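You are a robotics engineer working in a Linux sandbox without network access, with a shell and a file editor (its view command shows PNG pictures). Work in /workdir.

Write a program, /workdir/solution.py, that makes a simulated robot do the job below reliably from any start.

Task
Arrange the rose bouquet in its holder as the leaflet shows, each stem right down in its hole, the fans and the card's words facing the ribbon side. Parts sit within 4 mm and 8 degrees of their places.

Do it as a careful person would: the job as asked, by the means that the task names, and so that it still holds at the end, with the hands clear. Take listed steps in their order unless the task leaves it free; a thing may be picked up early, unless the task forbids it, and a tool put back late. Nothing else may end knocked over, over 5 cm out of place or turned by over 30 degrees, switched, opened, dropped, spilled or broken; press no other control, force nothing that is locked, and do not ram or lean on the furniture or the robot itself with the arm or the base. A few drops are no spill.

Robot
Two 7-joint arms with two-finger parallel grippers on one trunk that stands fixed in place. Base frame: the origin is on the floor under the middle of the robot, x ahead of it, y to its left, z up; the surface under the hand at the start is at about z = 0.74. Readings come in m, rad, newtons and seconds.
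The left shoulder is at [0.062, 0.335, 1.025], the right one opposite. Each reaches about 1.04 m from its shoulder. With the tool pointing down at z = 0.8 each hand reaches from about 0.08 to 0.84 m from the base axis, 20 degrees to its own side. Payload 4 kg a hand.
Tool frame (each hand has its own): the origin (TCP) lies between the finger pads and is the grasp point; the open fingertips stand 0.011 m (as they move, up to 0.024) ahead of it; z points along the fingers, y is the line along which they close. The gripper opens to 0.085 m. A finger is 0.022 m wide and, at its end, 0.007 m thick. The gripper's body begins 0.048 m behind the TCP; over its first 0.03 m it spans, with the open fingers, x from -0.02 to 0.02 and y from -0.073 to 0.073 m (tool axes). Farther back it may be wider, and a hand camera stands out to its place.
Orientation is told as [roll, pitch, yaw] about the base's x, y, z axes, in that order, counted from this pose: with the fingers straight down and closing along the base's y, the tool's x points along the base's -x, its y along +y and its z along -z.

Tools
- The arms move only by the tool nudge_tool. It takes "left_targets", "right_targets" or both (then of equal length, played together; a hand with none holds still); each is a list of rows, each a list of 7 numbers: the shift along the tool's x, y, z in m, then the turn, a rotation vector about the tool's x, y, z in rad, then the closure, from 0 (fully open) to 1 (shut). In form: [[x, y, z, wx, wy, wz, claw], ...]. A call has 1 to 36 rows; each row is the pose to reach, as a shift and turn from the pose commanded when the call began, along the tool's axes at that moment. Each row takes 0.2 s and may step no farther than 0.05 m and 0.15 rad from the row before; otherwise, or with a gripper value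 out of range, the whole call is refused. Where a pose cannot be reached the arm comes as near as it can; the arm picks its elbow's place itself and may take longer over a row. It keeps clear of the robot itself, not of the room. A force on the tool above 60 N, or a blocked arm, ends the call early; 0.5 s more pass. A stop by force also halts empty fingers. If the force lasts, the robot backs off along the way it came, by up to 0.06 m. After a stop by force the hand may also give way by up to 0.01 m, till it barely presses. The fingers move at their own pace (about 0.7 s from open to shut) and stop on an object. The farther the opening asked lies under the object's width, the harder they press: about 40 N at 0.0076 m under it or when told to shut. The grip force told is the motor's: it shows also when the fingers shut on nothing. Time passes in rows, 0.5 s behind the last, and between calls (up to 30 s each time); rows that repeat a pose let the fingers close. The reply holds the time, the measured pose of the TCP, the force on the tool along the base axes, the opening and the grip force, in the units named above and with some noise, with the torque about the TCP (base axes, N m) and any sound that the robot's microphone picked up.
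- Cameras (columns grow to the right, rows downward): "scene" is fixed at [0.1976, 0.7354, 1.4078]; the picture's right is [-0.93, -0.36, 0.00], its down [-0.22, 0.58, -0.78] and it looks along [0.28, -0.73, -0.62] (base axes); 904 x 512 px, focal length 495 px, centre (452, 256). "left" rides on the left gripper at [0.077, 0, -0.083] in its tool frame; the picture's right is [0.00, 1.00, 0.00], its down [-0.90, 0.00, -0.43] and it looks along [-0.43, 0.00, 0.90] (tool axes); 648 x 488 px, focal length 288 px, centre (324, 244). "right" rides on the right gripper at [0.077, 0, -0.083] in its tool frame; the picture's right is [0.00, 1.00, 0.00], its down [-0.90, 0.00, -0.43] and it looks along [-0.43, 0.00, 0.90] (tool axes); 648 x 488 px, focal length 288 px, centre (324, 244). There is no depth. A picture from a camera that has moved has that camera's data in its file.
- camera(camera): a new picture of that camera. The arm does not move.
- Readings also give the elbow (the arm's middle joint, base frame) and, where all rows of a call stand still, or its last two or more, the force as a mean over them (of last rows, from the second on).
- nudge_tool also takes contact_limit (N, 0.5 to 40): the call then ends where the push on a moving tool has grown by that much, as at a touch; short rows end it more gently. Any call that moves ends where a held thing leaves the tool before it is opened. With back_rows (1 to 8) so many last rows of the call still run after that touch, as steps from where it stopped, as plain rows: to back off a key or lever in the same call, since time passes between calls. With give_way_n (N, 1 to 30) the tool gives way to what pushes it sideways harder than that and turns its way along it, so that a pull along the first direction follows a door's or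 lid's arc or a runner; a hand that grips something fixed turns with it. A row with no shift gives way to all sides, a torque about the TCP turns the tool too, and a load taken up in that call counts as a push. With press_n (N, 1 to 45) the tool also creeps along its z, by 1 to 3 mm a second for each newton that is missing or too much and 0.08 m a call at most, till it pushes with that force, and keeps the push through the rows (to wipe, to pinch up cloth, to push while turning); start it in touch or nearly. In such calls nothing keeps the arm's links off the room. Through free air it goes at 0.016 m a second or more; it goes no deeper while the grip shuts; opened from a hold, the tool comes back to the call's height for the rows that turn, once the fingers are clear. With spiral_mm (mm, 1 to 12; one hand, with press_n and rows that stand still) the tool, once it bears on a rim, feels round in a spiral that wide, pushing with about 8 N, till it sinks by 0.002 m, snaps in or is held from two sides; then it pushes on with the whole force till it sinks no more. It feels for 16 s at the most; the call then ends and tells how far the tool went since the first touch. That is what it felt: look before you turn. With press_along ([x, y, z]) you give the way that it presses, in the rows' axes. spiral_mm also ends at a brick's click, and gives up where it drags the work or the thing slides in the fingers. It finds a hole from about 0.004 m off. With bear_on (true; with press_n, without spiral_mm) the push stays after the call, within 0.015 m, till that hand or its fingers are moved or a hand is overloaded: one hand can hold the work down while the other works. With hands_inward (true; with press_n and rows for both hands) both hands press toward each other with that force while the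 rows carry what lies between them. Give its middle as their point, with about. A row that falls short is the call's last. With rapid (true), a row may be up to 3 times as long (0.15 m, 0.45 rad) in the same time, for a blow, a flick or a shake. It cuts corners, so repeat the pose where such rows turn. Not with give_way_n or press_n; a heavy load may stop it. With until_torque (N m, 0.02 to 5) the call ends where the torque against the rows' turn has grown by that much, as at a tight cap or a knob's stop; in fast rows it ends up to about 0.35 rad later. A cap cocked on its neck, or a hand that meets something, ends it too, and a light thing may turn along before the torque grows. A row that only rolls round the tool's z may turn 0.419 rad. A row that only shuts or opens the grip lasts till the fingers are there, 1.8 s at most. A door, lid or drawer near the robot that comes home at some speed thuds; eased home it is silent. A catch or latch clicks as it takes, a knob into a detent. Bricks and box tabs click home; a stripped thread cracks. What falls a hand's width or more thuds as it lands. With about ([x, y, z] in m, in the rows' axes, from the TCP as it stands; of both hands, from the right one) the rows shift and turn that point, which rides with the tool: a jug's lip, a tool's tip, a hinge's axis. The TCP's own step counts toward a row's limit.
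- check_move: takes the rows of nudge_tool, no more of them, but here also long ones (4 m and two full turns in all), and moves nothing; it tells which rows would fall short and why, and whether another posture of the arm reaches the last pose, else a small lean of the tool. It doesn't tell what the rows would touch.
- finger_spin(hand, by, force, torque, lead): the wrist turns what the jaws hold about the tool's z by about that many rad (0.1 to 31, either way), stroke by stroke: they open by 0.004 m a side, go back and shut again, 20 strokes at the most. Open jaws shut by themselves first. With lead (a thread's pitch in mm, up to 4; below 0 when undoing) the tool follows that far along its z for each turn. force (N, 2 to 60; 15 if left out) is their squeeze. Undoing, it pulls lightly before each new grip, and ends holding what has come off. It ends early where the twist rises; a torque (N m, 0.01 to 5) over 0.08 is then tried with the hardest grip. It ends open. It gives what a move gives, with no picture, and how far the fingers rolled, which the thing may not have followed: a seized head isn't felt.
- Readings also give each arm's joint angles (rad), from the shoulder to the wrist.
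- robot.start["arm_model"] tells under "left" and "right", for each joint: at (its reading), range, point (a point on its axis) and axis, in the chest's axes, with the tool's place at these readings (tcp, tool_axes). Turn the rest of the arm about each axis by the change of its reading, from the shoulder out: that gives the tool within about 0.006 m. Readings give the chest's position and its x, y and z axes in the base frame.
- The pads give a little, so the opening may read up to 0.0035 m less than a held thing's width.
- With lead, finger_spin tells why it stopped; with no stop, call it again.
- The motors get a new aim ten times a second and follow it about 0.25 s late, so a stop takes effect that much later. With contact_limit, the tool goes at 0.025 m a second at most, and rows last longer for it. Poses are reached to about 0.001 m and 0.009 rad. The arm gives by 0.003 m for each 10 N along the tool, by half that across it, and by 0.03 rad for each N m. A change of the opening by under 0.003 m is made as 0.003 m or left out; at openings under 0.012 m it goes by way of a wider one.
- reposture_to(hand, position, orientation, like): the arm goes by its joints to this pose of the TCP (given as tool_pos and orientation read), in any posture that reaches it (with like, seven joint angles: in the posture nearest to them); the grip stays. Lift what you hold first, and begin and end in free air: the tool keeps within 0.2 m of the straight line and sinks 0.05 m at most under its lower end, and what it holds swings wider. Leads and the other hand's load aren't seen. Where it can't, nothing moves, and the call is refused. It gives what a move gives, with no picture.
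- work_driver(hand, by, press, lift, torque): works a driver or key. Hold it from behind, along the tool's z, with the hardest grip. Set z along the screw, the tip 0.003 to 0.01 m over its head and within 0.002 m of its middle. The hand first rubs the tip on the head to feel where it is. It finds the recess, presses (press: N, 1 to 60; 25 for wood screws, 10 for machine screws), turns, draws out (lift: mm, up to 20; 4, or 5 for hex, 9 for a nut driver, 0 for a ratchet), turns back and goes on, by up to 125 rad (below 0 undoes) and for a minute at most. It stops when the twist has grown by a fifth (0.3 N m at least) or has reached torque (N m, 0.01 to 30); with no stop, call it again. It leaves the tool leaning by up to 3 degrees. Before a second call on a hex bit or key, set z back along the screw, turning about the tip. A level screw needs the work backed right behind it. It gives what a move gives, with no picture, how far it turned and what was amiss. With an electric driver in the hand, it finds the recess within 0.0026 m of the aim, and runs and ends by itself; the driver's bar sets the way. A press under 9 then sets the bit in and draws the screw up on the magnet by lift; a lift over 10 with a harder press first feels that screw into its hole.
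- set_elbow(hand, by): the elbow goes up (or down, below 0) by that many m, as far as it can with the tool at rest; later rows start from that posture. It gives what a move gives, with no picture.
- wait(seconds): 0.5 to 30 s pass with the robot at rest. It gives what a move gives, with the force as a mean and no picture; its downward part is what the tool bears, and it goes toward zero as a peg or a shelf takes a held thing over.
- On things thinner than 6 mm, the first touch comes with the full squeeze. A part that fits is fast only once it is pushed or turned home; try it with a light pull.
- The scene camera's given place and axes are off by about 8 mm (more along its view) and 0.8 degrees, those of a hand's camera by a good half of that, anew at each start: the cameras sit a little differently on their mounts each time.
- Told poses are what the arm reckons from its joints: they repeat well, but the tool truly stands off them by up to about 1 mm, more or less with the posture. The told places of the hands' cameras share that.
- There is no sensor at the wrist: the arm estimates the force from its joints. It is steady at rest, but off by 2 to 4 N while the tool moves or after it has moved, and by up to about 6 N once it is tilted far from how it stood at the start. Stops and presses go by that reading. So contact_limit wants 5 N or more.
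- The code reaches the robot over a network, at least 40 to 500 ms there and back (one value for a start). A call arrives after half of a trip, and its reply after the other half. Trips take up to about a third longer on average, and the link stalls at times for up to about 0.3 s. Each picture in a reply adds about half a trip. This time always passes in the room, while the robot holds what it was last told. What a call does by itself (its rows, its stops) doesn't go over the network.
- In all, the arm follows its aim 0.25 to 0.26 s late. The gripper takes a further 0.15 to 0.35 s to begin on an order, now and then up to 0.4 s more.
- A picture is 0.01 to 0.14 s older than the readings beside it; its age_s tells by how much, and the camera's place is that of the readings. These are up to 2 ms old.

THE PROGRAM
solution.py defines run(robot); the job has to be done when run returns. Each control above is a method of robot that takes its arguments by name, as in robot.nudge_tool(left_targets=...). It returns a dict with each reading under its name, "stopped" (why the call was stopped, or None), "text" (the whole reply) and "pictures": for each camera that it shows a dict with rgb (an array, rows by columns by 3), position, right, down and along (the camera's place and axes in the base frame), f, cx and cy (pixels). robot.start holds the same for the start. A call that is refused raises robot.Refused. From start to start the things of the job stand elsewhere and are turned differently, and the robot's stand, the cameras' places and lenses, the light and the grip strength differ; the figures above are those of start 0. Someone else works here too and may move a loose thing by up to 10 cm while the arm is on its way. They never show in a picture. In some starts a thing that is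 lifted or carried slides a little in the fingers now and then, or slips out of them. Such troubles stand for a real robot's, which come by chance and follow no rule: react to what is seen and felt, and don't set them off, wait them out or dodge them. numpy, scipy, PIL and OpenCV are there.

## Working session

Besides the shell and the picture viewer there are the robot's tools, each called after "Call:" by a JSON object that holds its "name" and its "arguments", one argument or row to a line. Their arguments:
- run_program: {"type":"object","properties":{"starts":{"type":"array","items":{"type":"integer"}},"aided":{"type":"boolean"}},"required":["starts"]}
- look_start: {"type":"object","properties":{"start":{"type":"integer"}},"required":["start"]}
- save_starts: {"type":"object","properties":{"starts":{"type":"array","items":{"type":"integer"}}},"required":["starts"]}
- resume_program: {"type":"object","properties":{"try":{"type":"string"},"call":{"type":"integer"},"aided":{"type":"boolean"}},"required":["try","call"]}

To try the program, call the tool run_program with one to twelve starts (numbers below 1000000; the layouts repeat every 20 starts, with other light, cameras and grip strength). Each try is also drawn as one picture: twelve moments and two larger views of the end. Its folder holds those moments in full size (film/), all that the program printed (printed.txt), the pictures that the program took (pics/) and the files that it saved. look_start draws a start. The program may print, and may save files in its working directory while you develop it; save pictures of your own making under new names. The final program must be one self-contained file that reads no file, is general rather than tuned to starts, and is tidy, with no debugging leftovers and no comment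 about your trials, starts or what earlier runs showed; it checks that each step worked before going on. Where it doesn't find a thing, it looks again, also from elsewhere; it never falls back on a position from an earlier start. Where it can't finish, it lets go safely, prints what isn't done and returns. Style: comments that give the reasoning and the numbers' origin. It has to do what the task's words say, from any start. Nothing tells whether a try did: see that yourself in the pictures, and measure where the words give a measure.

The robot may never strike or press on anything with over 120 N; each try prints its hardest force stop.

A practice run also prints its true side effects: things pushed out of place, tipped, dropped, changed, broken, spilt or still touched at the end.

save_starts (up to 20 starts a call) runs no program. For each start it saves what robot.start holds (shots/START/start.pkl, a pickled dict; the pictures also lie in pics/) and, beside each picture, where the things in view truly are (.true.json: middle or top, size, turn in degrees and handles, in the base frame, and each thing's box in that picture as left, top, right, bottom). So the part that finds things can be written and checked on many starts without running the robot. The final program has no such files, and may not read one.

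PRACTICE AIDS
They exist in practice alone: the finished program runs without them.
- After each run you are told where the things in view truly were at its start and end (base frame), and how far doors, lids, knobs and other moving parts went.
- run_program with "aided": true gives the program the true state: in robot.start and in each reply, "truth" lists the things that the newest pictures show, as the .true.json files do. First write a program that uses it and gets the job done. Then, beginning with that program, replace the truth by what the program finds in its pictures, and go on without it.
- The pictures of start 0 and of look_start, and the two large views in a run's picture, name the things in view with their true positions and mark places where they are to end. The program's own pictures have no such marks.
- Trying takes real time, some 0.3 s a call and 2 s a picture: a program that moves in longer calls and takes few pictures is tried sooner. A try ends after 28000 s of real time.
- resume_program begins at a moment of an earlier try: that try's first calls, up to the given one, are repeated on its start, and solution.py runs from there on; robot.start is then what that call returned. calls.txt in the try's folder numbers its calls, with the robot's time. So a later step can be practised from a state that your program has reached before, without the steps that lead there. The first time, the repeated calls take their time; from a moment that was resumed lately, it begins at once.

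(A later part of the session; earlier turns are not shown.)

```bash
cd /workdir && wc -l src/*.py && cat src/g_cell.py
```

```text
   150 src/a_base.py
   107 src/b_view.py
   280 src/c_arm.py
   329 src/d_things.py
   523 src/e_survey.py
   216 src/f_scene.py
   106 src/g_cell.py
   281 src/h_plan.py
   137 src/i_hands.py
   152 src/j_job.py
  2281 total


# ----------------------------------------------------------------------------------------------
# Moving about and looking
# ----------------------------------------------------------------------------------------------

# A target is put 11 degrees beside the tool's z: in the middle of what the fingers leave free.
SIGHT = np.array([-np.sin(11 * DEG), 0, np.cos(11 * DEG)])


class Cell:
    """Both arms, and how they get about among the things on the table."""

    def __init__(self, robot):
        self.robot, self.scene = robot, Scene()
        readings = dict(robot.start)
        self.left, self.right = Arm(robot, "left", readings), Arm(robot, "right", readings)

    def other(self, arm):
        return self.right if arm is self.left else self.left

    def resting_posture(self, arm):
        """Drawn back and swung to the arm's own side, high over the table."""
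        swing = np.sign(arm.shoulder[1] * arm.joint_axes[0, 2]) * 0.35
        return np.r_[swing, HIGH_POSTURE, np.clip(arm.angles[6], -2, 2)]

    def unfold(self):
        """Brings both arms from whatever posture they start in to the elbow-up one."""
        for arm in (self.right, self.left):
            arm.glide(shifted(arm.tool, Z * max(0, 1.12 - arm.tool[2, 3])))
            arm.reposture(self.resting_posture(arm))

    def reach(self, arm, goal, make_way=True):
        """Takes the arm to a posture, if there is a way; the other arm makes way if it has to."""
        other = self.other(arm)
        way = None
        if arm.room(goal[None], other.solids())[0] > 0.03 or not make_way:
            way = arm.route(goal, self.scene.solids() + other.solids())
        if way is None and make_way and self.rest(other):
            way = arm.route(goal, self.scene.solids() + other.solids())
        if way is not None:
            arm.follow(way)
        return way is not None

    def travel(self, arm, goal, make_way=True):
        if not self.reach(arm, goal, make_way):
            raise Setback(f"no clear way for the {arm.side} arm")

    def rest(self, arm):
        return self.reach(arm, self.resting_posture(arm), make_way=False)

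    def snap(self, arm):
        picture = self.robot.camera(camera=arm.side)["pictures"][arm.side]
        own = [solid.at(arm.tool) for solid in finger_solids(arm.width) + HAND_SOLIDS[:1]]
        own += arm.load.solids(arm.tool @ arm.hold) if arm.load else []
        return View(picture, arm, own + self.other(arm).solids())

    def viewpoint(self, arm, target, azimuth, slope, distance, solids):
        """A posture that looks at the target from about this side, slope and distance, or None.

        The picture is best upright, with the fingers beyond the target; where the arm can't do
        that, it is rolled, and then the viewpoint is shifted.
        """
        shifts = itertools.product((0, 0.2, -0.2, 0.4), (1, 0.85, 1.2, 1.4), (0, 0.3, -0.3), np.arange(-3, 5) * np.pi / 4)
        costs, tools = [], []
        for steeper, farther, aside, roll in shifts:
            outward = heading(azimuth + aside, min(slope + steeper, 1.55))
            axes = frame(-outward, -Z) @ turn(roll * Z) @ frame(SIGHT, X).T
            tools.append(pose(target + outward * distance * farther - axes @ CAMERA_PLACE, axes))
            costs.append(4 * abs(steeper) + 3 * abs(farther - 1) + 2 * abs(aside) + 0.35 * abs(roll))
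        for batch in np.array_split(np.argsort(costs), 12):
            postures, reached = arm.solve(np.array(tools)[batch])
            if reached.any():
                postures, cost = postures[reached], np.array(costs)[batch][reached]
                cost += 0.15 * np.abs(postures - arm.angles).max(1) + 100 * (arm.room(postures, solids) < 0.025)
                if cost.min() < 100:
                    return postures[np.argmin(cost)]
        return None

    def round_about(self, arm, target, slope, distance, count):
        """Sights from all sides of the target, turned so that the least is in their way."""
        solids = [solid for solid in self.scene.solids() if solid.distance(target) > 0.01]
        facing = np.arctan2(*(arm.shoulder - target)[1::-1])
        rings = [facing + (share + np.arange(count)) * 2 * np.pi / count for share in (0, 0.5, 0.25, 0.75)]
        azimuths = min(rings, key=lambda ring: sum(any(solid.hides(target + distance * heading(azimuth, slope), target)
                                                       for solid in solids) for azimuth in ring))
        return [(target, azimuth, slope, distance) for azimuth in azimuths]

    def look(self, arm, sights):
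        """Pictures from these (target, azimuth, slope, distance), in the order that winds the wrist least."""
        postures = [self.viewpoint(arm, *sight, self.scene.solids()) for sight in sights]
        postures = sorted((p for p in postures if p is not None), key=lambda p: p[6])
        if postures and abs(postures[-1][6] - arm.angles[6]) < abs(postures[0][6] - arm.angles[6]):
            postures.reverse()
        views = [self.snap(arm) for posture in postures if self.reach(arm, posture)]
        if len(views) < 2:
            raise Setback(f"the {arm.side} camera can't get a look")
        return views


def overview(middle, phase=0.0):
    """Sights that cover half the table. The slanting ones tell heights; the steep ones see between
    the things, and they aim apart, without which the camera's mount could not be told from them."""
    ring = [(middle, phase + n * np.pi / 3, 57 * DEG, 0.42) for n in range(6)]
    offsets = [[0.08, 0.13, 0], [-0.08, -0.13, 0], [0.1, -0.1, 0], [-0.1, 0.1, 0]]
    return ring + [(middle + offset, phase + azimuth * DEG, 80 * DEG, 0.38) for offset, azimuth in zip(offsets, (90, 270, 180, 0))]
```

```bash
cd /workdir && cat src/i_hands.py src/j_job.py && cat exp/debug.py
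```

```text
# ----------------------------------------------------------------------------------------------
# Handling one part
# ----------------------------------------------------------------------------------------------

TOUCH = 6.0            # N: the force reading wanders by up to 4 N while the arm moves
HOME = 0.005           # a part that is stopped this near the bottom has reached it
BEYOND = 0.010         # one that goes this far past the bottom has missed its place
ENTERED = 0.013        # a stem that is this deep is in its hole, and not just in the rim
CREEP = 0.0012         # per row: a stop comes 0.25 s late, and each further mm pushes with 3 N more


def ring(radius, count):
    return [radius * heading(2 * np.pi * n / count) for n in range(count)]


class Hands:
    def __init__(self, cell, planner):
        self.cell, self.scene, self.planner = cell, cell.scene, planner

    def check_load(self, arm):
        if not arm.holds_something():
            raise Setback(f"the {arm.load.kind.name} is no longer in the {arm.side} hand")

    def feel(self, arm, goal, last=0.012):
        """Goes straight to a pose, slowly over the last stretch, and stops at a touch. Returns how far short it ends."""
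        way = arm.tool[:3, 3] - goal[:3, 3]
        stopped = length(way) > last + 0.002 and arm.glide(shifted(goal, last * unit(way)), 0.004, contact_limit=TOUCH)
        stopped = stopped or arm.glide(goal, 1.5 * CREEP, contact_limit=TOUCH)
        return length(arm.tool[:3, 3] - goal[:3, 3]) if stopped else 0.0

    def pick(self, plan):
        arm, part, grip, visit = plan.arm, plan.part, plan.grip, plan.pick
        arm.set_opening(grip.opening)
        self.cell.travel(arm, visit.posture)
        arm.glide(shifted(visit.tool, visit.way_in))
        if not self.scene.still_there(part, self.cell.snap(arm)):
            part.score = 0
            raise Setback(f"the {part.kind.name} is no longer where it was seen")
        part.score = 0         # whatever happens from here on may shift it
        short = self.feel(arm, visit.tool)
        if short < 0.004:
            arm.glide(shifted(arm.tool, unit(visit.way_in) * 0.001 * (short > 0)))
            arm.set_opening(0)
        if short >= 0.004 or not arm.holds_something() or not 0.45 * grip.width < arm.width < grip.width + 0.004:
            fault = "the fingers met something on their way to" if short >= 0.004 else f"the fingers shut to {arm.width * 1000:.0f} mm on"
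            arm.set_opening(grip.opening)
            arm.glide(shifted(arm.tool, visit.way_in), 0.01)
            self.planner.failures.append(visit.tool)
            raise Setback(f"{fault} the {part.kind.name}")
        self.scene.loose.remove(part)
        arm.load, arm.grip, arm.hold = part, grip, inverse(grip.place)
        arm.glide(shifted(arm.tool, visit.way_out), 0.005)
        self.check_load(arm)

    def gauge_strip(self, arm):
        view = self.cell.snap(arm)
        view.told = inverse(arm.tool) @ view.told
        found = find_held_strip(view, arm.load.kind, inverse(arm.grip.place))
        if not found.certain:
            raise Setback(f"the holes of the {arm.load.kind.name} are not to be seen in the hand")
        arm.hold = found.place

    def gauge_stem(self, arm, raised):
        """Measures how the stem sits in the fingers.

        The other hand's camera stands still while the wrist spins in quarter turns, so its own error
        cancels. The hand steps aside each time: the stem is what differs between the pictures.
        """
        kind, watcher = arm.load.kind, self.cell.other(arm)
        tools, posture, lookout = self.planner.station(arm, watcher, raised)
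        self.cell.travel(arm, posture)
        self.cell.travel(watcher, lookout, make_way=False)
        views = []
        for tool in tools:
            arm.glide(tool)
            self.check_load(arm)
            view = self.cell.snap(watcher)
            view.told = inverse(arm.tool) @ view.told
            views.append(view)
        found = Survey(views, change_evidence(views)).find_held(kind, arm.hold, arm.grip)
        if not found.certain:
            raise Setback(f"the stem of the {kind.name} is not to be seen in the hand")
        arm.hold = found.place

    def let_go(self, arm, visit):
        part, arm.load = arm.load, None
        arm.set_opening(arm.grip.release)
        arm.glide(shifted(arm.tool, visit.way_out), 0.006)
        return part

    def sink(self, arm, slot, down):
        """Lowers the load from just over its slot. Returns how far short of the bottom it is held up."""
        depth = slot.depth or STRIP_DEPTHS[slot.kind]
        touched = (arm.glide(shifted(down, (depth - 0.012) * Z), CREEP, contact_limit=TOUCH)
                   or arm.glide(shifted(down, -BEYOND * Z), 1.5 * CREEP, contact_limit=TOUCH + 2))
        if touched and HOME < (arm.tool - down)[2, 3] < slot.depth - ENTERED:      # it rubs in its hole
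            touched = arm.glide(shifted(down, -BEYOND * Z), CREEP, contact_limit=2 * TOUCH)
        self.check_load(arm)
        return (arm.tool - down)[2, 3] if touched else -np.inf

    def seat(self, arm, slot, visit):
        """Sets the load into its slot. Where it meets the rim, it is lifted and tried a little aside:
        sliding it over the foam would turn it in the fingers."""
        base = self.scene.rack if slot.in_rack else self.scene.holder
        self.cell.travel(arm, visit.posture)
        self.check_load(arm)
        if self.scene.follow(Survey([self.cell.snap(arm)]), base):
            raise Setback(f"the {base.kind.name} is no longer where it was seen")
        place, over = visit.tool @ arm.hold, ((slot.depth or STRIP_DEPTHS[slot.kind]) + 0.007) * Z
        for number, aside in enumerate([0 * Z] + (ring(0.0025, 6) + ring(0.0045, 5) if slot.depth else ring(0.0015, 4))):
            if not slot.depth:
                self.gauge_strip(arm)
            down = shifted(place @ inverse(arm.hold), aside)
            if not number and self.feel(arm, shifted(down, over), 0) > 0.005:
                break
            arm.glide(shifted(down, over))
            short = self.sink(arm, slot, down)
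            # A stem that is well in its hole is let go: pulled out again, it could lift the foam with it.
            if -BEYOND < short < max(HOME, slot.depth - ENTERED):
                arm.glide(shifted(arm.tool, 0.001 * Z))
                return replace(self.let_go(arm, visit), place=place, standing=True, score=1.0)
            arm.glide(shifted(arm.tool, (over - (arm.tool - down)[:3, 3]) * Z), 0.004)
            if short < 0:
                break
        arm.glide(shifted(visit.tool, visit.way_in), 0.005)
        raise Setback(f"the {slot.name} did not go down")

    def lay_down(self, arm, near):
        visit, lying = self.planner.bed(arm, near)
        if not visit:
            raise Setback(f"no place to lay the {arm.load.kind.name} down")
        self.cell.travel(arm, visit.posture)
        self.check_load(arm)
        self.feel(arm, shifted(visit.tool, -0.002 * Z), 0.02)
        return replace(lying, laid=self.let_go(arm, visit).laid)


# ----------------------------------------------------------------------------------------------
# The job
# ----------------------------------------------------------------------------------------------

MOST_SETBACKS = 25


@dataclass
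class Errand:
    """What is to become of the part in the hand."""
    slot: Slot
    origin: np.ndarray
    attempts: int = 0


class Job:
    def __init__(self, robot):
        self.cell = Cell(robot)
        self.scene, self.planner = self.cell.scene, Planner(self.cell)
        self.hands = Hands(self.cell, self.planner)
        self.surveys = 0
        self.survey_due = True
        self.errand = None
        self.inspector = None      # the arm that has measured the holder since it was last touched

    def survey_table(self):
        """Pictures of the whole table, from other sides each time."""
        views, phase = [], 0.2 + 0.4 * self.surveys
        self.surveys += 1
        for arm, middle in ((self.cell.right, [0.49, -0.28, 0.78]), (self.cell.left, [0.46, 0.24, 0.78])):
            own = self.cell.look(arm, overview(np.array(middle), phase))
            if not self.scene.holder:
                calibrate(arm, own)
                balance(arm, own)
            views += own
        self.scene.find_furniture(views)
        self.scene.take_stock(self.scene.survey(views), list(self.scene.loose))
        self.survey_due = False

    def inspect(self, arm, slot):
        """Measures the holder with the camera of the arm that will fill it, and checks what is in it."""
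        for _ in range(3):
            target = carry(self.scene.holder.place, slot.mouth * [0.6, 0.5, 1])
            survey = Survey(self.cell.look(arm, self.cell.round_about(arm, target, 73 * DEG, 0.24, 3)))
            if not self.scene.follow(survey, self.scene.holder):
                break
        seen = self.scene.measure_holes(survey)
        self.inspector = arm
        for filled in self.scene.slots:
            if filled.part and self.scene.check_slot(survey, filled, seen) is False:
                filled.part, self.survey_due = None, True
                raise Setback(f"the {filled.name} is not in its place")

    def look_closely(self, arm, part):
        count, slope = (3, 62 * DEG) if part.standing or part.kind in STRIPS else (4, 58 * DEG)
        target = part.middle if part.standing else carry(part.place, part.kind.middle * 0.7)
        views = self.cell.look(arm, self.cell.round_about(arm, target, slope, 0.25, count))
        survey = self.scene.survey(views)
        if length(self.scene.rack.middle - target) < 0.2:
            self.scene.follow(survey, self.scene.rack)
        self.scene.take_stock(survey, [other for other in self.scene.loose if length(other.middle - part.middle) < 0.12])
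        return [other for other in self.scene.loose if other.certain and length(other.middle - part.middle) < 0.12]

    def next_plan(self):
        """A plan whose part, and whose slot, the acting arm has just seen for itself."""
        seen = {}
        for _ in range(8):
            slots = [slot for slot in self.scene.open_slots() if slot.step == self.scene.open_slots()[0].step]
            parts = [part for part in self.scene.loose if any(slot.kind is part.kind for slot in slots)]
            doubted = [part for part in parts if not part.certain and part not in seen]
            parts = [part for part in parts if part.certain]
            plan = None if doubted else self.planner.choose([part for part in parts if seen.get(part)] or parts, slots)
            if doubted:
                arm = self.planner.nearer_first(doubted[0].middle)[0]
                seen = {doubted[0]: None, **dict.fromkeys(self.look_closely(arm, doubted[0]), arm)}
            elif not plan:
                self.survey_due = True
                raise Setback(f"no part for the {slots[0].name} " + ("can be gripped" if parts else "is to be seen"))
            elif plan.slot in self.scene.slots and self.inspector is not plan.arm:
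                self.inspect(plan.arm, plan.slot)
                seen = dict.fromkeys(self.look_closely(plan.arm, plan.part), plan.arm)
            elif seen.get(plan.part) is not plan.arm:
                seen = dict.fromkeys(self.look_closely(plan.arm, plan.part), plan.arm)
            else:
                return plan
        raise Setback("the parts don't look the same from one look to the next")

    def take_next(self):
        plan = self.next_plan()
        self.errand = Errand(plan.slot, plan.part.middle)
        self.hands.pick(plan)

    def deliver(self, arm):
        """Brings the load to its slot. If that keeps failing it is put down, to be gripped anew."""
        errand, kind = self.errand, arm.load.kind
        self.hands.check_load(arm)
        errand.attempts += 1
        if errand.attempts > 3 and kind.beds:
            errand.slot = None
        slot = errand.slot
        if not slot:
            part = self.hands.lay_down(arm, errand.origin)
        else:
            if self.inspector is not arm and not slot.in_rack:
                self.inspect(arm, slot)
            if slot.depth:
                self.hands.gauge_stem(arm, 0.04 * (errand.attempts - 1))
            else:
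                self.hands.gauge_strip(arm)
            visit = self.planner.seats(arm, slot, [arm.grip], [arm.hold]).get(arm.grip)
            if not visit:
                errand.attempts = 3
                raise Setback(f"the {slot.name} can't be set in as it is held")
            self.inspector = None
            part = self.hands.seat(arm, slot, visit)
        if slot in self.scene.slots:
            slot.part = part
        else:
            self.scene.loose.append(replace(part, laid=part.laid + 1))

    def do(self):
        self.cell.unfold()
        setbacks = 0
        while setbacks < MOST_SETBACKS:
            try:
                loaded = [arm for arm in (self.cell.left, self.cell.right) if arm.load]
                if loaded:
                    self.deliver(loaded[0])
                elif self.survey_due:
                    self.survey_table()
                elif self.scene.open_slots():
                    self.take_next()
                elif not self.inspector:
                    self.inspect(self.planner.nearer_first(self.scene.holder.middle)[0], self.scene.slots[1])
                else:
                    break
            except Setback as setback:
                print(setback)
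                setbacks += 1
                for arm in (self.cell.left, self.cell.right):
                    if arm.load and not arm.holds_something():
                        arm.load, self.inspector, self.survey_due = None, None, True
        for arm in (self.cell.left, self.cell.right):
            self.cell.rest(arm)
        for slot in self.scene.open_slots():
            print(f"Not done: the {slot.name}")


def run(robot):
    Job(robot).do()
# ---- debugging hooks (never part of the final program)
import os,pickle,time,traceback
np.set_printoptions(precision=4,suppress=True,linewidth=200)
_T=open('trace.txt','w',buffering=1); _S={'pics':0,'truth':[],'calls':0,'t':0,'depth':0}; _L=open('log.pkl','wb')
def _log(*a): print('%4d %6.1f'%(_S['calls'],_S['t']),' '*_S['depth'],*a,file=_T)
def _dump(**k): pickle.dump(k,_L); _L.flush()
def _sl(g): return round(np.arctan2(-g.place[0,2],-g.place[2,2])/DEG)
def _state(sc):
    f=lambda t: t and (t.kind.name,t.place.copy(),t.score,t.standing,t.laid)
    return dict(furn=[f(t) for t in (sc.table,sc.leaflet,sc.rack,sc.holder)],loose=[f(t) for t in sc.loose],slots=[(s.mouth.copy(),f(s.part)) for s in sc.slots],stands=[s.place for s in sc.stands])
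def _err(t,place=None):
    place=t.place if place is None else place
    nm=t.kind.name.split(); key={'holder':'holder','rose':'rose','strip':nm[0],'card':'card','sprig':'euc','fan':'fan'}[nm[-1]]
    c=carry(place,{'holder':0.035}.get(key,-t.kind.size/2 if nm[-1]=='strip' else t.kind.size/2)*Z)
    tr=min([x for x in _S['truth'] if key in x['name']],key=lambda x:length(c-x['centre']),default=None)
    tl=np.arccos(min(1,place[2,2]))/DEG
    return f"{t.kind.name[:5]}@{c.round(3)} t{tl:.0f} s{t.score:.2f}"+(f" err{((c-tr['centre'])*1000).round(1)} tt{tr.get('tilt')}" if tr and length(c-tr['centre'])<0.2 else '')
def _wrap(cls,name,before=None,after=None):
    f=getattr(cls,name)
    def g(*a,**k):
        t0=time.process_time()
        if before: _log('>',name,before(*a,**k)); _S['depth']+=1
        try: r=f(*a,**k)
        except Setback as e: _log('! SETBACK',name,e); raise
        finally: _S['depth']-=bool(before)
        if after: _log('<',name,after(r,*a,**k),'[%.1fs]'%(time.process_time()-t0))
        return r
    setattr(cls,name,g)
class _Robot:
    def __init__(s,r): s._r=r; s.start=r.start; s.Refused=r.Refused
    def __getattr__(s,n):
        f=getattr(s._r,n)
        def g(**k):
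            r=f(**k); _S['calls']+=1; _S['t']=r.get('t',_S['t'])
            if n=='camera':
                _S['pics']+=1; _S['last']=r['pictures'][k['camera']]
                for t in r.get('truth') or []:
                    _S['truth']=[o for o in _S['truth'] if not (o['name']==t['name'] and length(np.subtract(o['centre'],t['centre']))<0.02) and o['n']>_S['pics']-24]+[dict(t,n=_S['pics'])]
            return r
        return g
_call=Arm.call
def _c(self,name,**k):
    w=self.width; r=_call(self,name,**k)
    if r or 'contact_limit' in k or abs(w-self.width)>0.0015 or name!='nudge_tool':
        _log('  ',self.side[0],name[:5],k.get('contact_limit',''),self.tool[:3,3],'F',self.read('wrist_force').round(1),'w%.1f g%.0f'%(self.width*1e3,self.read('grasp_force')),(r or '')[:70].replace('the force on the tool changed by as much as','TOUCH'))
    return r
Arm.call=_c
_snap=Cell.snap
def _s(self,arm):
    v=_snap(self,arm); v.n=_S['pics']; v.call=_S['calls']
    _dump(what='snap',n=v.n,call=v.call,side=arm.side,pic={k:x for k,x in _S['last'].items() if k!='rgb'},parts=[(s.place,s.half,s.is_round) for s in v.robot_parts],mount=arm.mount,cast=arm.cast,truth=_S['truth'],tools={a.side:a.tool for a in (self.left,self.right)},q={a.side:a.angles for a in (self.left,self.right)})
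    return v
Cell.snap=_s
def _b(self,survey,wanted,*a):
    _dump(what='stock',call=_S['calls'],views=[v.n for v in survey.views],state=_state(self),wanted=[self.loose.index(p) for p in wanted]); self._old={p:p.place for p in self.loose}
    return f'pics {[v.call for v in survey.views]}'
_wrap(Scene,'take_stock',_b,lambda r,self,survey,wanted,*a:f'{len(self.loose)} loose'+''.join('\n'+' '*20+('' if p in self._old else 'NEW ')+_err(p) for p in self.loose if p not in self._old or p.place is not self._old[p] or not p.certain))
def _b2(self,survey,base):
    _dump(what='holder',call=_S['calls'],views=[v.n for v in survey.views],state=_state(self)); return f'pics {[v.call for v in survey.views]}'
_wrap(Scene,'follow',None,lambda r,self,survey,base:f'{base.kind.name} moved {r} {survey.agreement(self.looks(base).marks,base.place):.2f} '+_b2(self,survey,base))
_wrap(Scene,'measure_holes',None,lambda r,self,*a:_err(self.holder)+' '+' '.join(f'{self.slots.index(s)}:{((s.mouth-n.mouth)[:2]*1e3).round(1)}' for s,n in zip(self.slots,arrangement()) if s in r))
_wrap(Scene,'still_there',None,lambda r,self,part,view:f'{r} {Survey([view]).rate(part.kind.marks[:1],1,part.place[None])[0]:.2f} {_err(part)}')
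def _b3(self,parts,slots):
    _dump(what='choose',call=_S['calls'],state=_state(self.scene),parts=[self.scene.loose.index(p) for p in parts],failures=list(self.failures)); return len(parts)
_wrap(Planner,'choose',_b3,lambda p,*a:p and f"{p.arm.side} {_err(p.part)} slant {_sl(p.grip)} w{p.grip.width} cost {p.cost:.1f} -> {p.slot.name if p.slot else 'LAY'}")
_wrap(Hands,'pick',lambda self,p:f'{p.part.kind.name} {p.pick.tool[:3,3]}')
def _g(r,self,arm,*a):
    d=arm.grip.place@arm.hold
    return f"tip {(d[:3,3]*1e3).round(1)} tilt {(d[:2,2]/DEG).round(1)} "+_err(arm.load,arm.tool@arm.hold)
_wrap(Hands,'gauge_stem',lambda *a:'',_g); _wrap(Hands,'gauge_strip',None,_g)
def _fh(r,self,kind,hold,grip):
    _dump(what='gauge',call=_S['calls'],views=[v.n for v in self.views],told=[v.told for v in self.views],kind=kind.name,hold=hold,grip=grip.place,found=r.place); return f'{r.score:.2f} pics {[v.call for v in self.views]}'
_wrap(Survey,'find_held',None,_fh)
_wrap(Planner,'seats',None,None)
def _sb(self,arm,slot,v):
    return f"{slot.name} goal {self.scene.goal(slot)[:3,3]}"
_wrap(Hands,'seat',_sb)
_wrap(Hands,'let_go',lambda self,arm,v:f"off {((arm.tool-v.tool)[:3,3]*1e3).round(1)} mm")
_wrap(Hands,'lay_down',lambda *a:'',lambda r,*a:_err(r))
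_route=Arm.route
def _r(self,goal,solids):
    w=_route(self,goal,solids)
    if w is None: _log('NO ROUTE',self.side); _dump(what='route',call=_S['calls'],side=self.side,q=self.angles,goal=goal,solids=[(s.place,s.half,s.is_round) for s in solids],width=self.width,load=self.load and self.load.kind.name,hold=self.hold)
    return w
Arm.route=_r
_wrap(Job,'inspect',lambda self,arm,slot:arm.side)
_wrap(Job,'look_closely',lambda self,arm,p:arm.side+' '+_err(p))
_wrap(Job,'survey_table',lambda *a:'')
_print=print
def print(*a,**k):
    if 'file' in k: return _print(*a,**k)
    _log('PRINT',*a); _S['said']=_S.get('said',0)+1
    if not str(a[0]).startswith('Not done'):
        if _S['said']<=12: _print('%d: %s'%(_S['calls'],str(a[0])[:90]))
        if _S['said']>_LIMIT: raise KeyboardInterrupt
    elif not _S.get('nd'): _S['nd']=1; _print(*a,'...')
_LIMIT=8; BEYOND=0.02
_run=run
def run(robot):
    t0=time.time()
    try: _run(_Robot(robot))
    except KeyboardInterrupt: _print('ABORTED')
    except Exception: traceback.print_exc(file=_T); _print(traceback.format_exc()[-700:])
    _print('real',round(time.time()-t0),'cpu',round(time.process_time()),'pics',_S['pics'])
```

```bash
cd /workdir && cat src/h_plan.py
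```

```text
# ----------------------------------------------------------------------------------------------
# Choosing the part, the arm and the grip
# ----------------------------------------------------------------------------------------------

APPROACH = 0.06       # the fingers come and go along their own line over this distance
HOVER = 0.03          # a part begins its way down this far over what stands round its place
EASY = 1.2            # a plan of this cost is taken without a search for a better one
GROPE = 0.004         # so much lower than it is seen, the ground under a lying part may be felt for
SLACKS = 0, 0.004, 0.009
DETOUR = 2.5          # the cost of laying a flower down and gripping it anew


@dataclass(eq=False)
class Visit:
    """The tool's pose at a thing, with the straight ways to it and away from it."""
    tool: np.ndarray
    way_in: np.ndarray     # from that pose to where the way in begins
    way_out: np.ndarray
    posture: np.ndarray    # where the way in begins
    cost: float


@dataclass(eq=False)
class Plan:
    arm: Arm
    part: Thing
    grip: Grip
    pick: Visit
    slot: Slot             # None if the part is only to be laid down where it can be gripped better
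    cost: float


def skin_gaps(skins, tools, solids, enough):
    return np.min([clearance(carry(tools, skin), solids, enough) for skin in skins], 0)


def assess(arm, tools, way_in, way_out, opening, solids):
    """What it costs to visit each of these poses, and the postures to begin with. Poses that are out
    of reach, or that leave too little room, cost infinitely much."""
    costs, postures = np.zeros(len(tools)), np.zeros((len(tools), 7))
    ways = [np.broadcast_to(way, (len(tools), 3)) for way in (way_in, way_out)]
    wrists = carry(tools, -0.31 * Z)
    chosen = np.flatnonzero((tools[:, 2, 2] < -0.15) & (length(wrists - arm.shoulder) < 0.74))
    near = [solid for solid in solids if len(chosen) and solid.distance(tools[chosen, :3, 3]).min() < 0.42]
    # The fingers need 1 mm and would like 6; the hand, farther from what was looked at, 5 and 15.
    for skins, least, ample in ((finger_skins(opening), 0.001, 0.006), (HAND_SKINS, 0.005, 0.015)):
        gaps = np.full(len(tools), ample)
        for shift in [0 * ways[0]] + [share * way for way in ways for share in (0.15, 0.4, 0.7, 1)]:
            if len(chosen):
                gaps[chosen] = np.minimum(gaps[chosen], skin_gaps(skins, shifted(tools, shift)[chosen], near, ample))
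                chosen = chosen[gaps[chosen] > least]
        costs += 1.5 * ((ample - gaps) / (ample - least)) ** 2
    if len(chosen):
        postures[chosen], reached = arm.solve(shifted(tools, ways[0])[chosen])
        chosen = chosen[reached]
    angles = postures.copy()
    for shift in (0 * ways[0], ways[1]):
        if len(chosen):
            ends, reached = arm.converge(shifted(tools, shift)[chosen], angles[chosen], 10)
            room = clearance(arm.link_points(ends), solids, 0.1) - LINK_RADIUS
            sound = reached & (room > 0.01) & (np.abs(ends - angles[chosen]).max(1) < 0.7)
            angles[chosen] = ends
            # A wrist that is nearly straight, or an elbow, makes the joints race in a straight move.
            costs[chosen] += ramp(np.abs(ends[:, 5]), 0.5, 0.15) + 0.3 * ramp(ends[:, 3], 0.7, 0.4)
            chosen = chosen[sound]
    costs += 0.1 * np.abs(postures[:, 4]) + 0.03 * np.abs(postures[:, 6]) + 0.5 * (postures[:, 5] < 0)
    return np.where(np.isin(np.arange(len(tools)), chosen), costs, np.inf), postures


def best_visits(arm, grips, tools, way_in, way_out, openings, solids, surcharge=0.0):
    """The best visit with each grip, of its row of tool poses. A way of None leads along the fingers."""
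    visits = {}
    ways = [-APPROACH * tools[..., :3, 2] if way is None else np.broadcast_to(way, tools.shape[:2] + (3,))
            for way in (way_in, way_out)]
    for opening in sorted(set(openings)):
        rows = np.flatnonzero(np.equal(openings, opening))
        costs, postures = assess(arm, tools[rows].reshape(-1, 4, 4), *(way[rows].reshape(-1, 3) for way in ways), opening, solids)
        costs = costs.reshape(len(rows), -1) + np.broadcast_to(surcharge, tools.shape[:2])[rows]
        for row, cost, posture in zip(rows, costs, postures.reshape(len(rows), -1, 7)):
            best = np.argmin(cost)
            if np.isfinite(cost[best]):
                visits[grips[row]] = Visit(tools[row, best], ways[0][row, best], ways[1][row, best], posture[best], cost[best])
    return visits


def way_up(part, firm, yielding):
    """The shift that takes the part out from among its neighbours, and a cost for brushing them. From
    under something it is drawn out along its own length."""
    if part.standing or part.kind in STRIPS:
        return 0.07 * Z, 0.0
    shifts = 0.07 * unit([Z + lean * heading(azimuth) for lean in (0, 0.5, 1) for azimuth in np.arange(8) * np.pi / 4])
    shifts = np.vstack([shifts, np.outer([-0.1, 0.1], unit(part.axis * [1, 1, 0])) + 0.015 * Z])
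    skin = np.vstack([solid.skin(0.006) for solid in part.solids()])
    points = skin + shifts[:, None, None] * np.linspace(0.15, 1, 12)[:, None, None]
    firm = [solid.grown(0.004) for solid in firm if solid.distance(skin).min() > -0.004 and solid.skin(1)[:, 2].max() > BOARD + 0.03]
    costs = (100 * (0.003 - clearance(points, yielding, 0.003)).mean(1) - 500 * clearance(points, firm, 0).mean(1)
             + 4 * length(shifts[:, :2]))
    return shifts[np.argmin(costs)], costs.min()


class Planner:
    def __init__(self, cell):
        self.cell, self.scene = cell, cell.scene
        self.failures = []     # tool poses at which a pick came to nothing
        self.slack = 0.0       # by how much the hand may nudge other parts aside

    def obstacles(self, part=None):
        """The solids round a part: the firm ones, and those that yield, since they lie loose or have play in their holes."""
        others = [other for other in self.scene.parts() if other is not part and other.kind not in STRIPS]
        return self.scene.solids(part, *others), [solid.grown(-self.slack) for other in others for solid in other.solids()]

    def picks(self, arm, part, grips):
        firm, yielding = self.obstacles(part)
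        lift, brush = way_up(part, firm, yielding)
        if not part.standing and part.kind not in STRIPS:
            # The fingers may go down until they feel what the part lies on, which may not be known.
            firm = [solid.at(pose(-GROPE * Z)) if solid.skin(1)[:, 2].max() < BOARD + 0.001 else solid for solid in firm]
            lowest = min(solid.skin(0.01)[:, 2].min() for solid in part.solids())
            firm.append(Solid.rod(0.03, [*part.middle[:2], TABLE - 0.01], [*part.middle[:2], lowest - GROPE]))
        solids = firm + yielding
        tools = part.place @ spun(np.array(part.kind.turns)) @ np.array([grip.place for grip in grips])[:, None]
        surcharge = np.full(tools.shape[:2], brush)
        for failure in self.failures:
            alike = np.einsum("...ij,ij->...", tools[..., :3, 1:3], failure[:3, 1:3]) / 2
            surcharge += ramp(alike, 0.85, 1) * (length(tools[..., :3, 3] - failure[:3, 3]) < 0.015)
        return best_visits(arm, grips, tools, None, lift, [grip.opening for grip in grips], solids, surcharge)

    def seats(self, arm, slot, grips, holds):
        """Visits to a slot, for the part held in these ways."""
        goal, solids = self.scene.goal(slot), sum(self.obstacles(), [])
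        turns = np.arange(12) * np.pi / 6 if slot.in_rack else np.array(slot.kind.turns)
        tools = goal @ spun(turns) @ inverse(np.array(holds))[:, None]
        if slot.depth:        # a stem that is held low down is let go before it is home
            fingers = carry(tools, lattice([-0.011, 0.011], 0, fingertip(0)))[..., 2].min(-1, keepdims=True)
            tools = shifted(tools, np.maximum(goal[2, 3] + slot.depth + 0.004 - fingers, 0) * Z)
        lowest = goal[2, 3] - (0 if slot.depth else slot.kind.size)
        tops = [part.place[2, 3] + part.kind.size for part in self.scene.parts()
                if part.kind in ROSES and part.standing and length(part.middle - goal[:3, 3]) < 0.2]
        rise = max(tops + [TABLE + 0.075, lowest + slot.depth]) + HOVER - lowest
        return best_visits(arm, grips, tools, rise * Z, None, [grip.release for grip in grips], solids)

    def seat(self, arm, slot):
        """The visit to a slot with the load as it is held, or None."""
        for self.slack in SLACKS:
            visit = self.seats(arm, slot, [arm.grip], [arm.hold]).get(arm.grip)
            if visit:
                break
        self.slack = 0.0
        return visit

    def nearer_first(self, point, arms=None):
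        return sorted(arms or (self.cell.left, self.cell.right), key=lambda arm: length(arm.shoulder - point))

    def direct(self, parts, slots, arms=None):
        """The best way to take one of the parts straight to one of the slots, or None."""
        best, seats = None, {}
        for part in parts:
            for arm in self.nearer_first(part.middle, arms):
                if best and best.cost < EASY or not slots:
                    return best
                grips = [grip for grip in part.kind.grips if grip.final or slots[0].in_rack]
                picks = self.picks(arm, part, grips)
                for slot in slots:
                    if not picks or slot.kind is not part.kind:
                        continue
                    if (arm, slot) not in seats:
                        seats[arm, slot] = self.seats(arm, slot, grips, [inverse(grip.place) for grip in grips])
                    for grip in picks.keys() & seats[arm, slot].keys():
                        # A row is best filled from its middle, so that one side is always free.
                        cost = grip.cost + picks[grip].cost + seats[arm, slot][grip].cost + 5 * abs(slot.mouth[0])
                        if not best or cost < best.cost:
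                            best = Plan(arm, part, grip, picks[grip], slot, cost)
        return best

    def beds(self, arm, kind, grip, hold, near):
        """Visits that put a part down on the open table, each with the pose that it then lies in."""
        table, holder = self.scene.table, self.scene.holder
        spots = carry(table.place, lattice(np.arange(0.11, 0.6, 0.03), np.arange(0.16, 1.4, 0.03), 0))
        things = self.scene.solids(table) + table.solids()[1:] + [Solid.rod(0.17, *carry(holder.place, np.outer([0, 0.1], Z)))]
        rooms = clearance(spots[:, None] + 0.06 * Z, things, 0.15)
        costs = length(spots - near) + 2 * np.abs(length((spots - arm.shoulder)[:, :2]) - 0.5) - 8 * rooms
        solids, skins = self.scene.solids(), [solid.skin(0.02) for solid in kind.solids]
        for _ in range(5):
            spot = spots[np.argmin(costs)]
            costs[length(spots - spot) < 0.08] = np.inf
            place = pose(spot) @ spun(np.arctan2(*(arm.shoulder - spot)[1::-1]))
            releases, rests = (place @ np.array([getattr(bed, name) for bed in kind.beds]) for name in ("release", "rest"))
            gaps = skin_gaps(skins, rests, things, 0.04)
            surcharge = [bed.cost for bed in kind.beds] + np.where(gaps > 0.01, 2 * ramp(gaps, 0.04, 0.01), np.inf)
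            tools = shifted(releases[:, None] @ spun(np.array(kind.turns)) @ inverse(hold), 0.002 * Z)
            visits = best_visits(arm, range(len(tools)), tools, 0.05 * Z, None, [grip.release] * len(tools), solids, surcharge[:, None])
            for number in sorted(visits, key=lambda number: visits[number].cost)[:3]:
                yield visits[number], Thing(kind, rests[number])

    def bed(self, arm, near):
        """The best of these for the load: one from which it can go straight to its slot."""
        kind, best = arm.load.kind, (np.inf, None, None)
        slots = [slot for slot in self.scene.open_slots() if slot.kind is kind]
        for visit, part in self.beds(arm, kind, arm.grip, arm.hold, near):
            onward = self.direct([part], [slot for slot in slots if slot.step == slots[0].step])
            best = min(best, (visit.cost + (onward.cost if onward else 10), visit, part), key=lambda option: option[0])
            if best[0] < DETOUR + 1:
                break
        return best[1:]

    def detour(self, part, arms):
        """The best way to move a part to where it can be gripped better, or is out of the way; or None."""
        if part.kind in SHEETS:
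            plan = self.direct([part], self.scene.parking(part), arms)
            return plan and replace(plan, cost=plan.cost + DETOUR * (1 + part.laid))
        plans = [Plan(arm, part, grip, pick, None, grip.cost + pick.cost + DETOUR * (1 + part.laid) + 2 * rank)
                 for rank, arm in enumerate(self.nearer_first(part.middle - 0.1 * Y, arms))
                 for grip, pick in self.picks(arm, part, part.kind.grips).items()]
        best = None
        # A flower that is held from its top can't be laid flat.
        for plan in sorted(plans, key=lambda plan: plan.cost + 2 * (part.kind not in STRIPS and abs(plan.grip.place[2, 2]) > 0.8))[:8]:
            if not best or plan.cost < best.cost - 0.5:
                visit, _ = next(self.beds(plan.arm, part.kind, plan.grip, inverse(plan.grip.place), part.middle), (None, None))
                if visit and (not best or plan.cost + visit.cost < best.cost):
                    best = replace(plan, cost=plan.cost + visit.cost)
        return best

    def choose(self, parts, slots, arms=None):
        """The next move toward filling one of the slots with one of the parts, or None."""
        def gap(other):
            return clearance(np.vstack([solid.skin(0.02) for part in parts for solid in part.solids()])[None], other.solids(), 1)[0]

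        plan = None
        for self.slack in SLACKS if parts else ():
            plan = self.direct(sorted(parts, key=lambda part: not part.standing), slots, arms)
            if not plan or plan.cost > DETOUR + 1:
                detours = [self.detour(part, arms) for part in parts]
                plan = min(filter(None, [plan] + detours), key=lambda plan: plan.cost, default=None)
            if not plan:
                # None of them can be gripped, so what is nearest to them is taken away.
                others = [other for other in self.scene.loose if other not in parts and other.laid < 2 and gap(other) < 0.08]
                plan = next(filter(None, (self.detour(other, arms) for other in sorted(others, key=gap))), None)
            if plan:
                break
        self.slack = 0.0
        return plan

    def station(self, arm, watcher, raised):
        """Where to show the load to the other hand's camera, with nothing between them: four tool poses
        a quarter turn apart, the posture for the first of them, and the watcher's posture."""
        kind, side, solids = arm.load.kind, np.sign(arm.shoulder[1]), self.scene.solids()
        load = np.vstack([solid.skin(0.02) for solid in arm.load.solids(arm.hold)])
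        swept = [Solid.rod(length(load[:, :2]).max() + 0.02, 0, load[:, 2].max()), Solid.rod(0.09, -0.08, 0.02), Solid.rod(0.125, -0.17, -0.08)]
        swept_skin = np.vstack([solid.skin(0.03) for solid in swept])
        # Well in from the table's edge, which a part that slips out should not roll over.
        ahead = max(self.scene.table.place[0, 3] + 0.13, 0.38) + np.arange(0, 0.13, 0.04)
        heights = TABLE + 0.13 + raised + load[:, 2].max() + np.arange(0, 0.16, 0.025)
        spots = pose(lattice(ahead, side * np.arange(0.1, 0.45, 0.05), heights), TOOL_AT_REST)
        spots = spots[clearance(carry(spots, swept_skin), solids, 0.03) > 0.02]
        costs = 3 * spots[:, 2, 3] + length(spots[:, :2, 3] - [0.46, 0.22 * side])
        for spot in spots[np.argsort(costs)[::9][:20]]:
            tip, target = (carry(spot, carry(arm.hold, along * Z)[2] * Z) for along in (0, min(kind.bare / 2, 0.04)))
            azimuth = np.arctan2(*(watcher.shoulder + 0.2 * X - target)[1::-1])
            blocked = solids + [solid.at(spot) for solid in swept + HAND_SOLIDS[-1:]]
            lookout = self.cell.viewpoint(watcher, target, azimuth, 8 * DEG, 0.25, blocked)
            if lookout is None:
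                continue
            # Seen end on, a slanting stem would hide behind its head: it is shown at 45 degrees to the sight line.
            eye = carry(watcher.forward(lookout)[0][0], CAMERA_PLACE)
            sight = unit((eye - target) * [1, 1, 0])
            wide = length(arm.hold[:2, 3]) + 0.03
            stems = tip + lattice(np.linspace(-wide, wide, 7), 0, [-0.015, 0.01, 0.04]) @ frame(Z, np.cross(Z, sight)).T
            if any(solid.grown(0.005).hides(eye, stems).any() for solid in solids):
                continue
            places = shifted(spot, np.outer([-0.024, -0.008, 0.008, 0.024], np.cross(Z, sight)))
            postures = arm.converge(places, self.cell.resting_posture(arm), 30)[0]
            postures[:, 6] = np.sign(arm.angles[6] or 1) * np.array([3, 1, -1, -3]) * np.pi / 4
            facing = arm.forward(postures[0])[0][0, :3, 0]
            offset = np.arctan2(np.cross(sight, facing)[2], sight @ facing) % (np.pi / 2) - np.pi / 4
            postures[:, 6] += np.clip(offset, -0.4, 0.4) * -np.sign(arm.forward(postures[0])[2][0, 6, 2])
            tools = arm.forward(postures)[0]
            if (length(tools[:, :3, 3] - places[:, :3, 3]) < 0.002).all():
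                return tools, postures[0], lookout
        raise Setback(f"no place to look at the {kind.name} in the hand")
```

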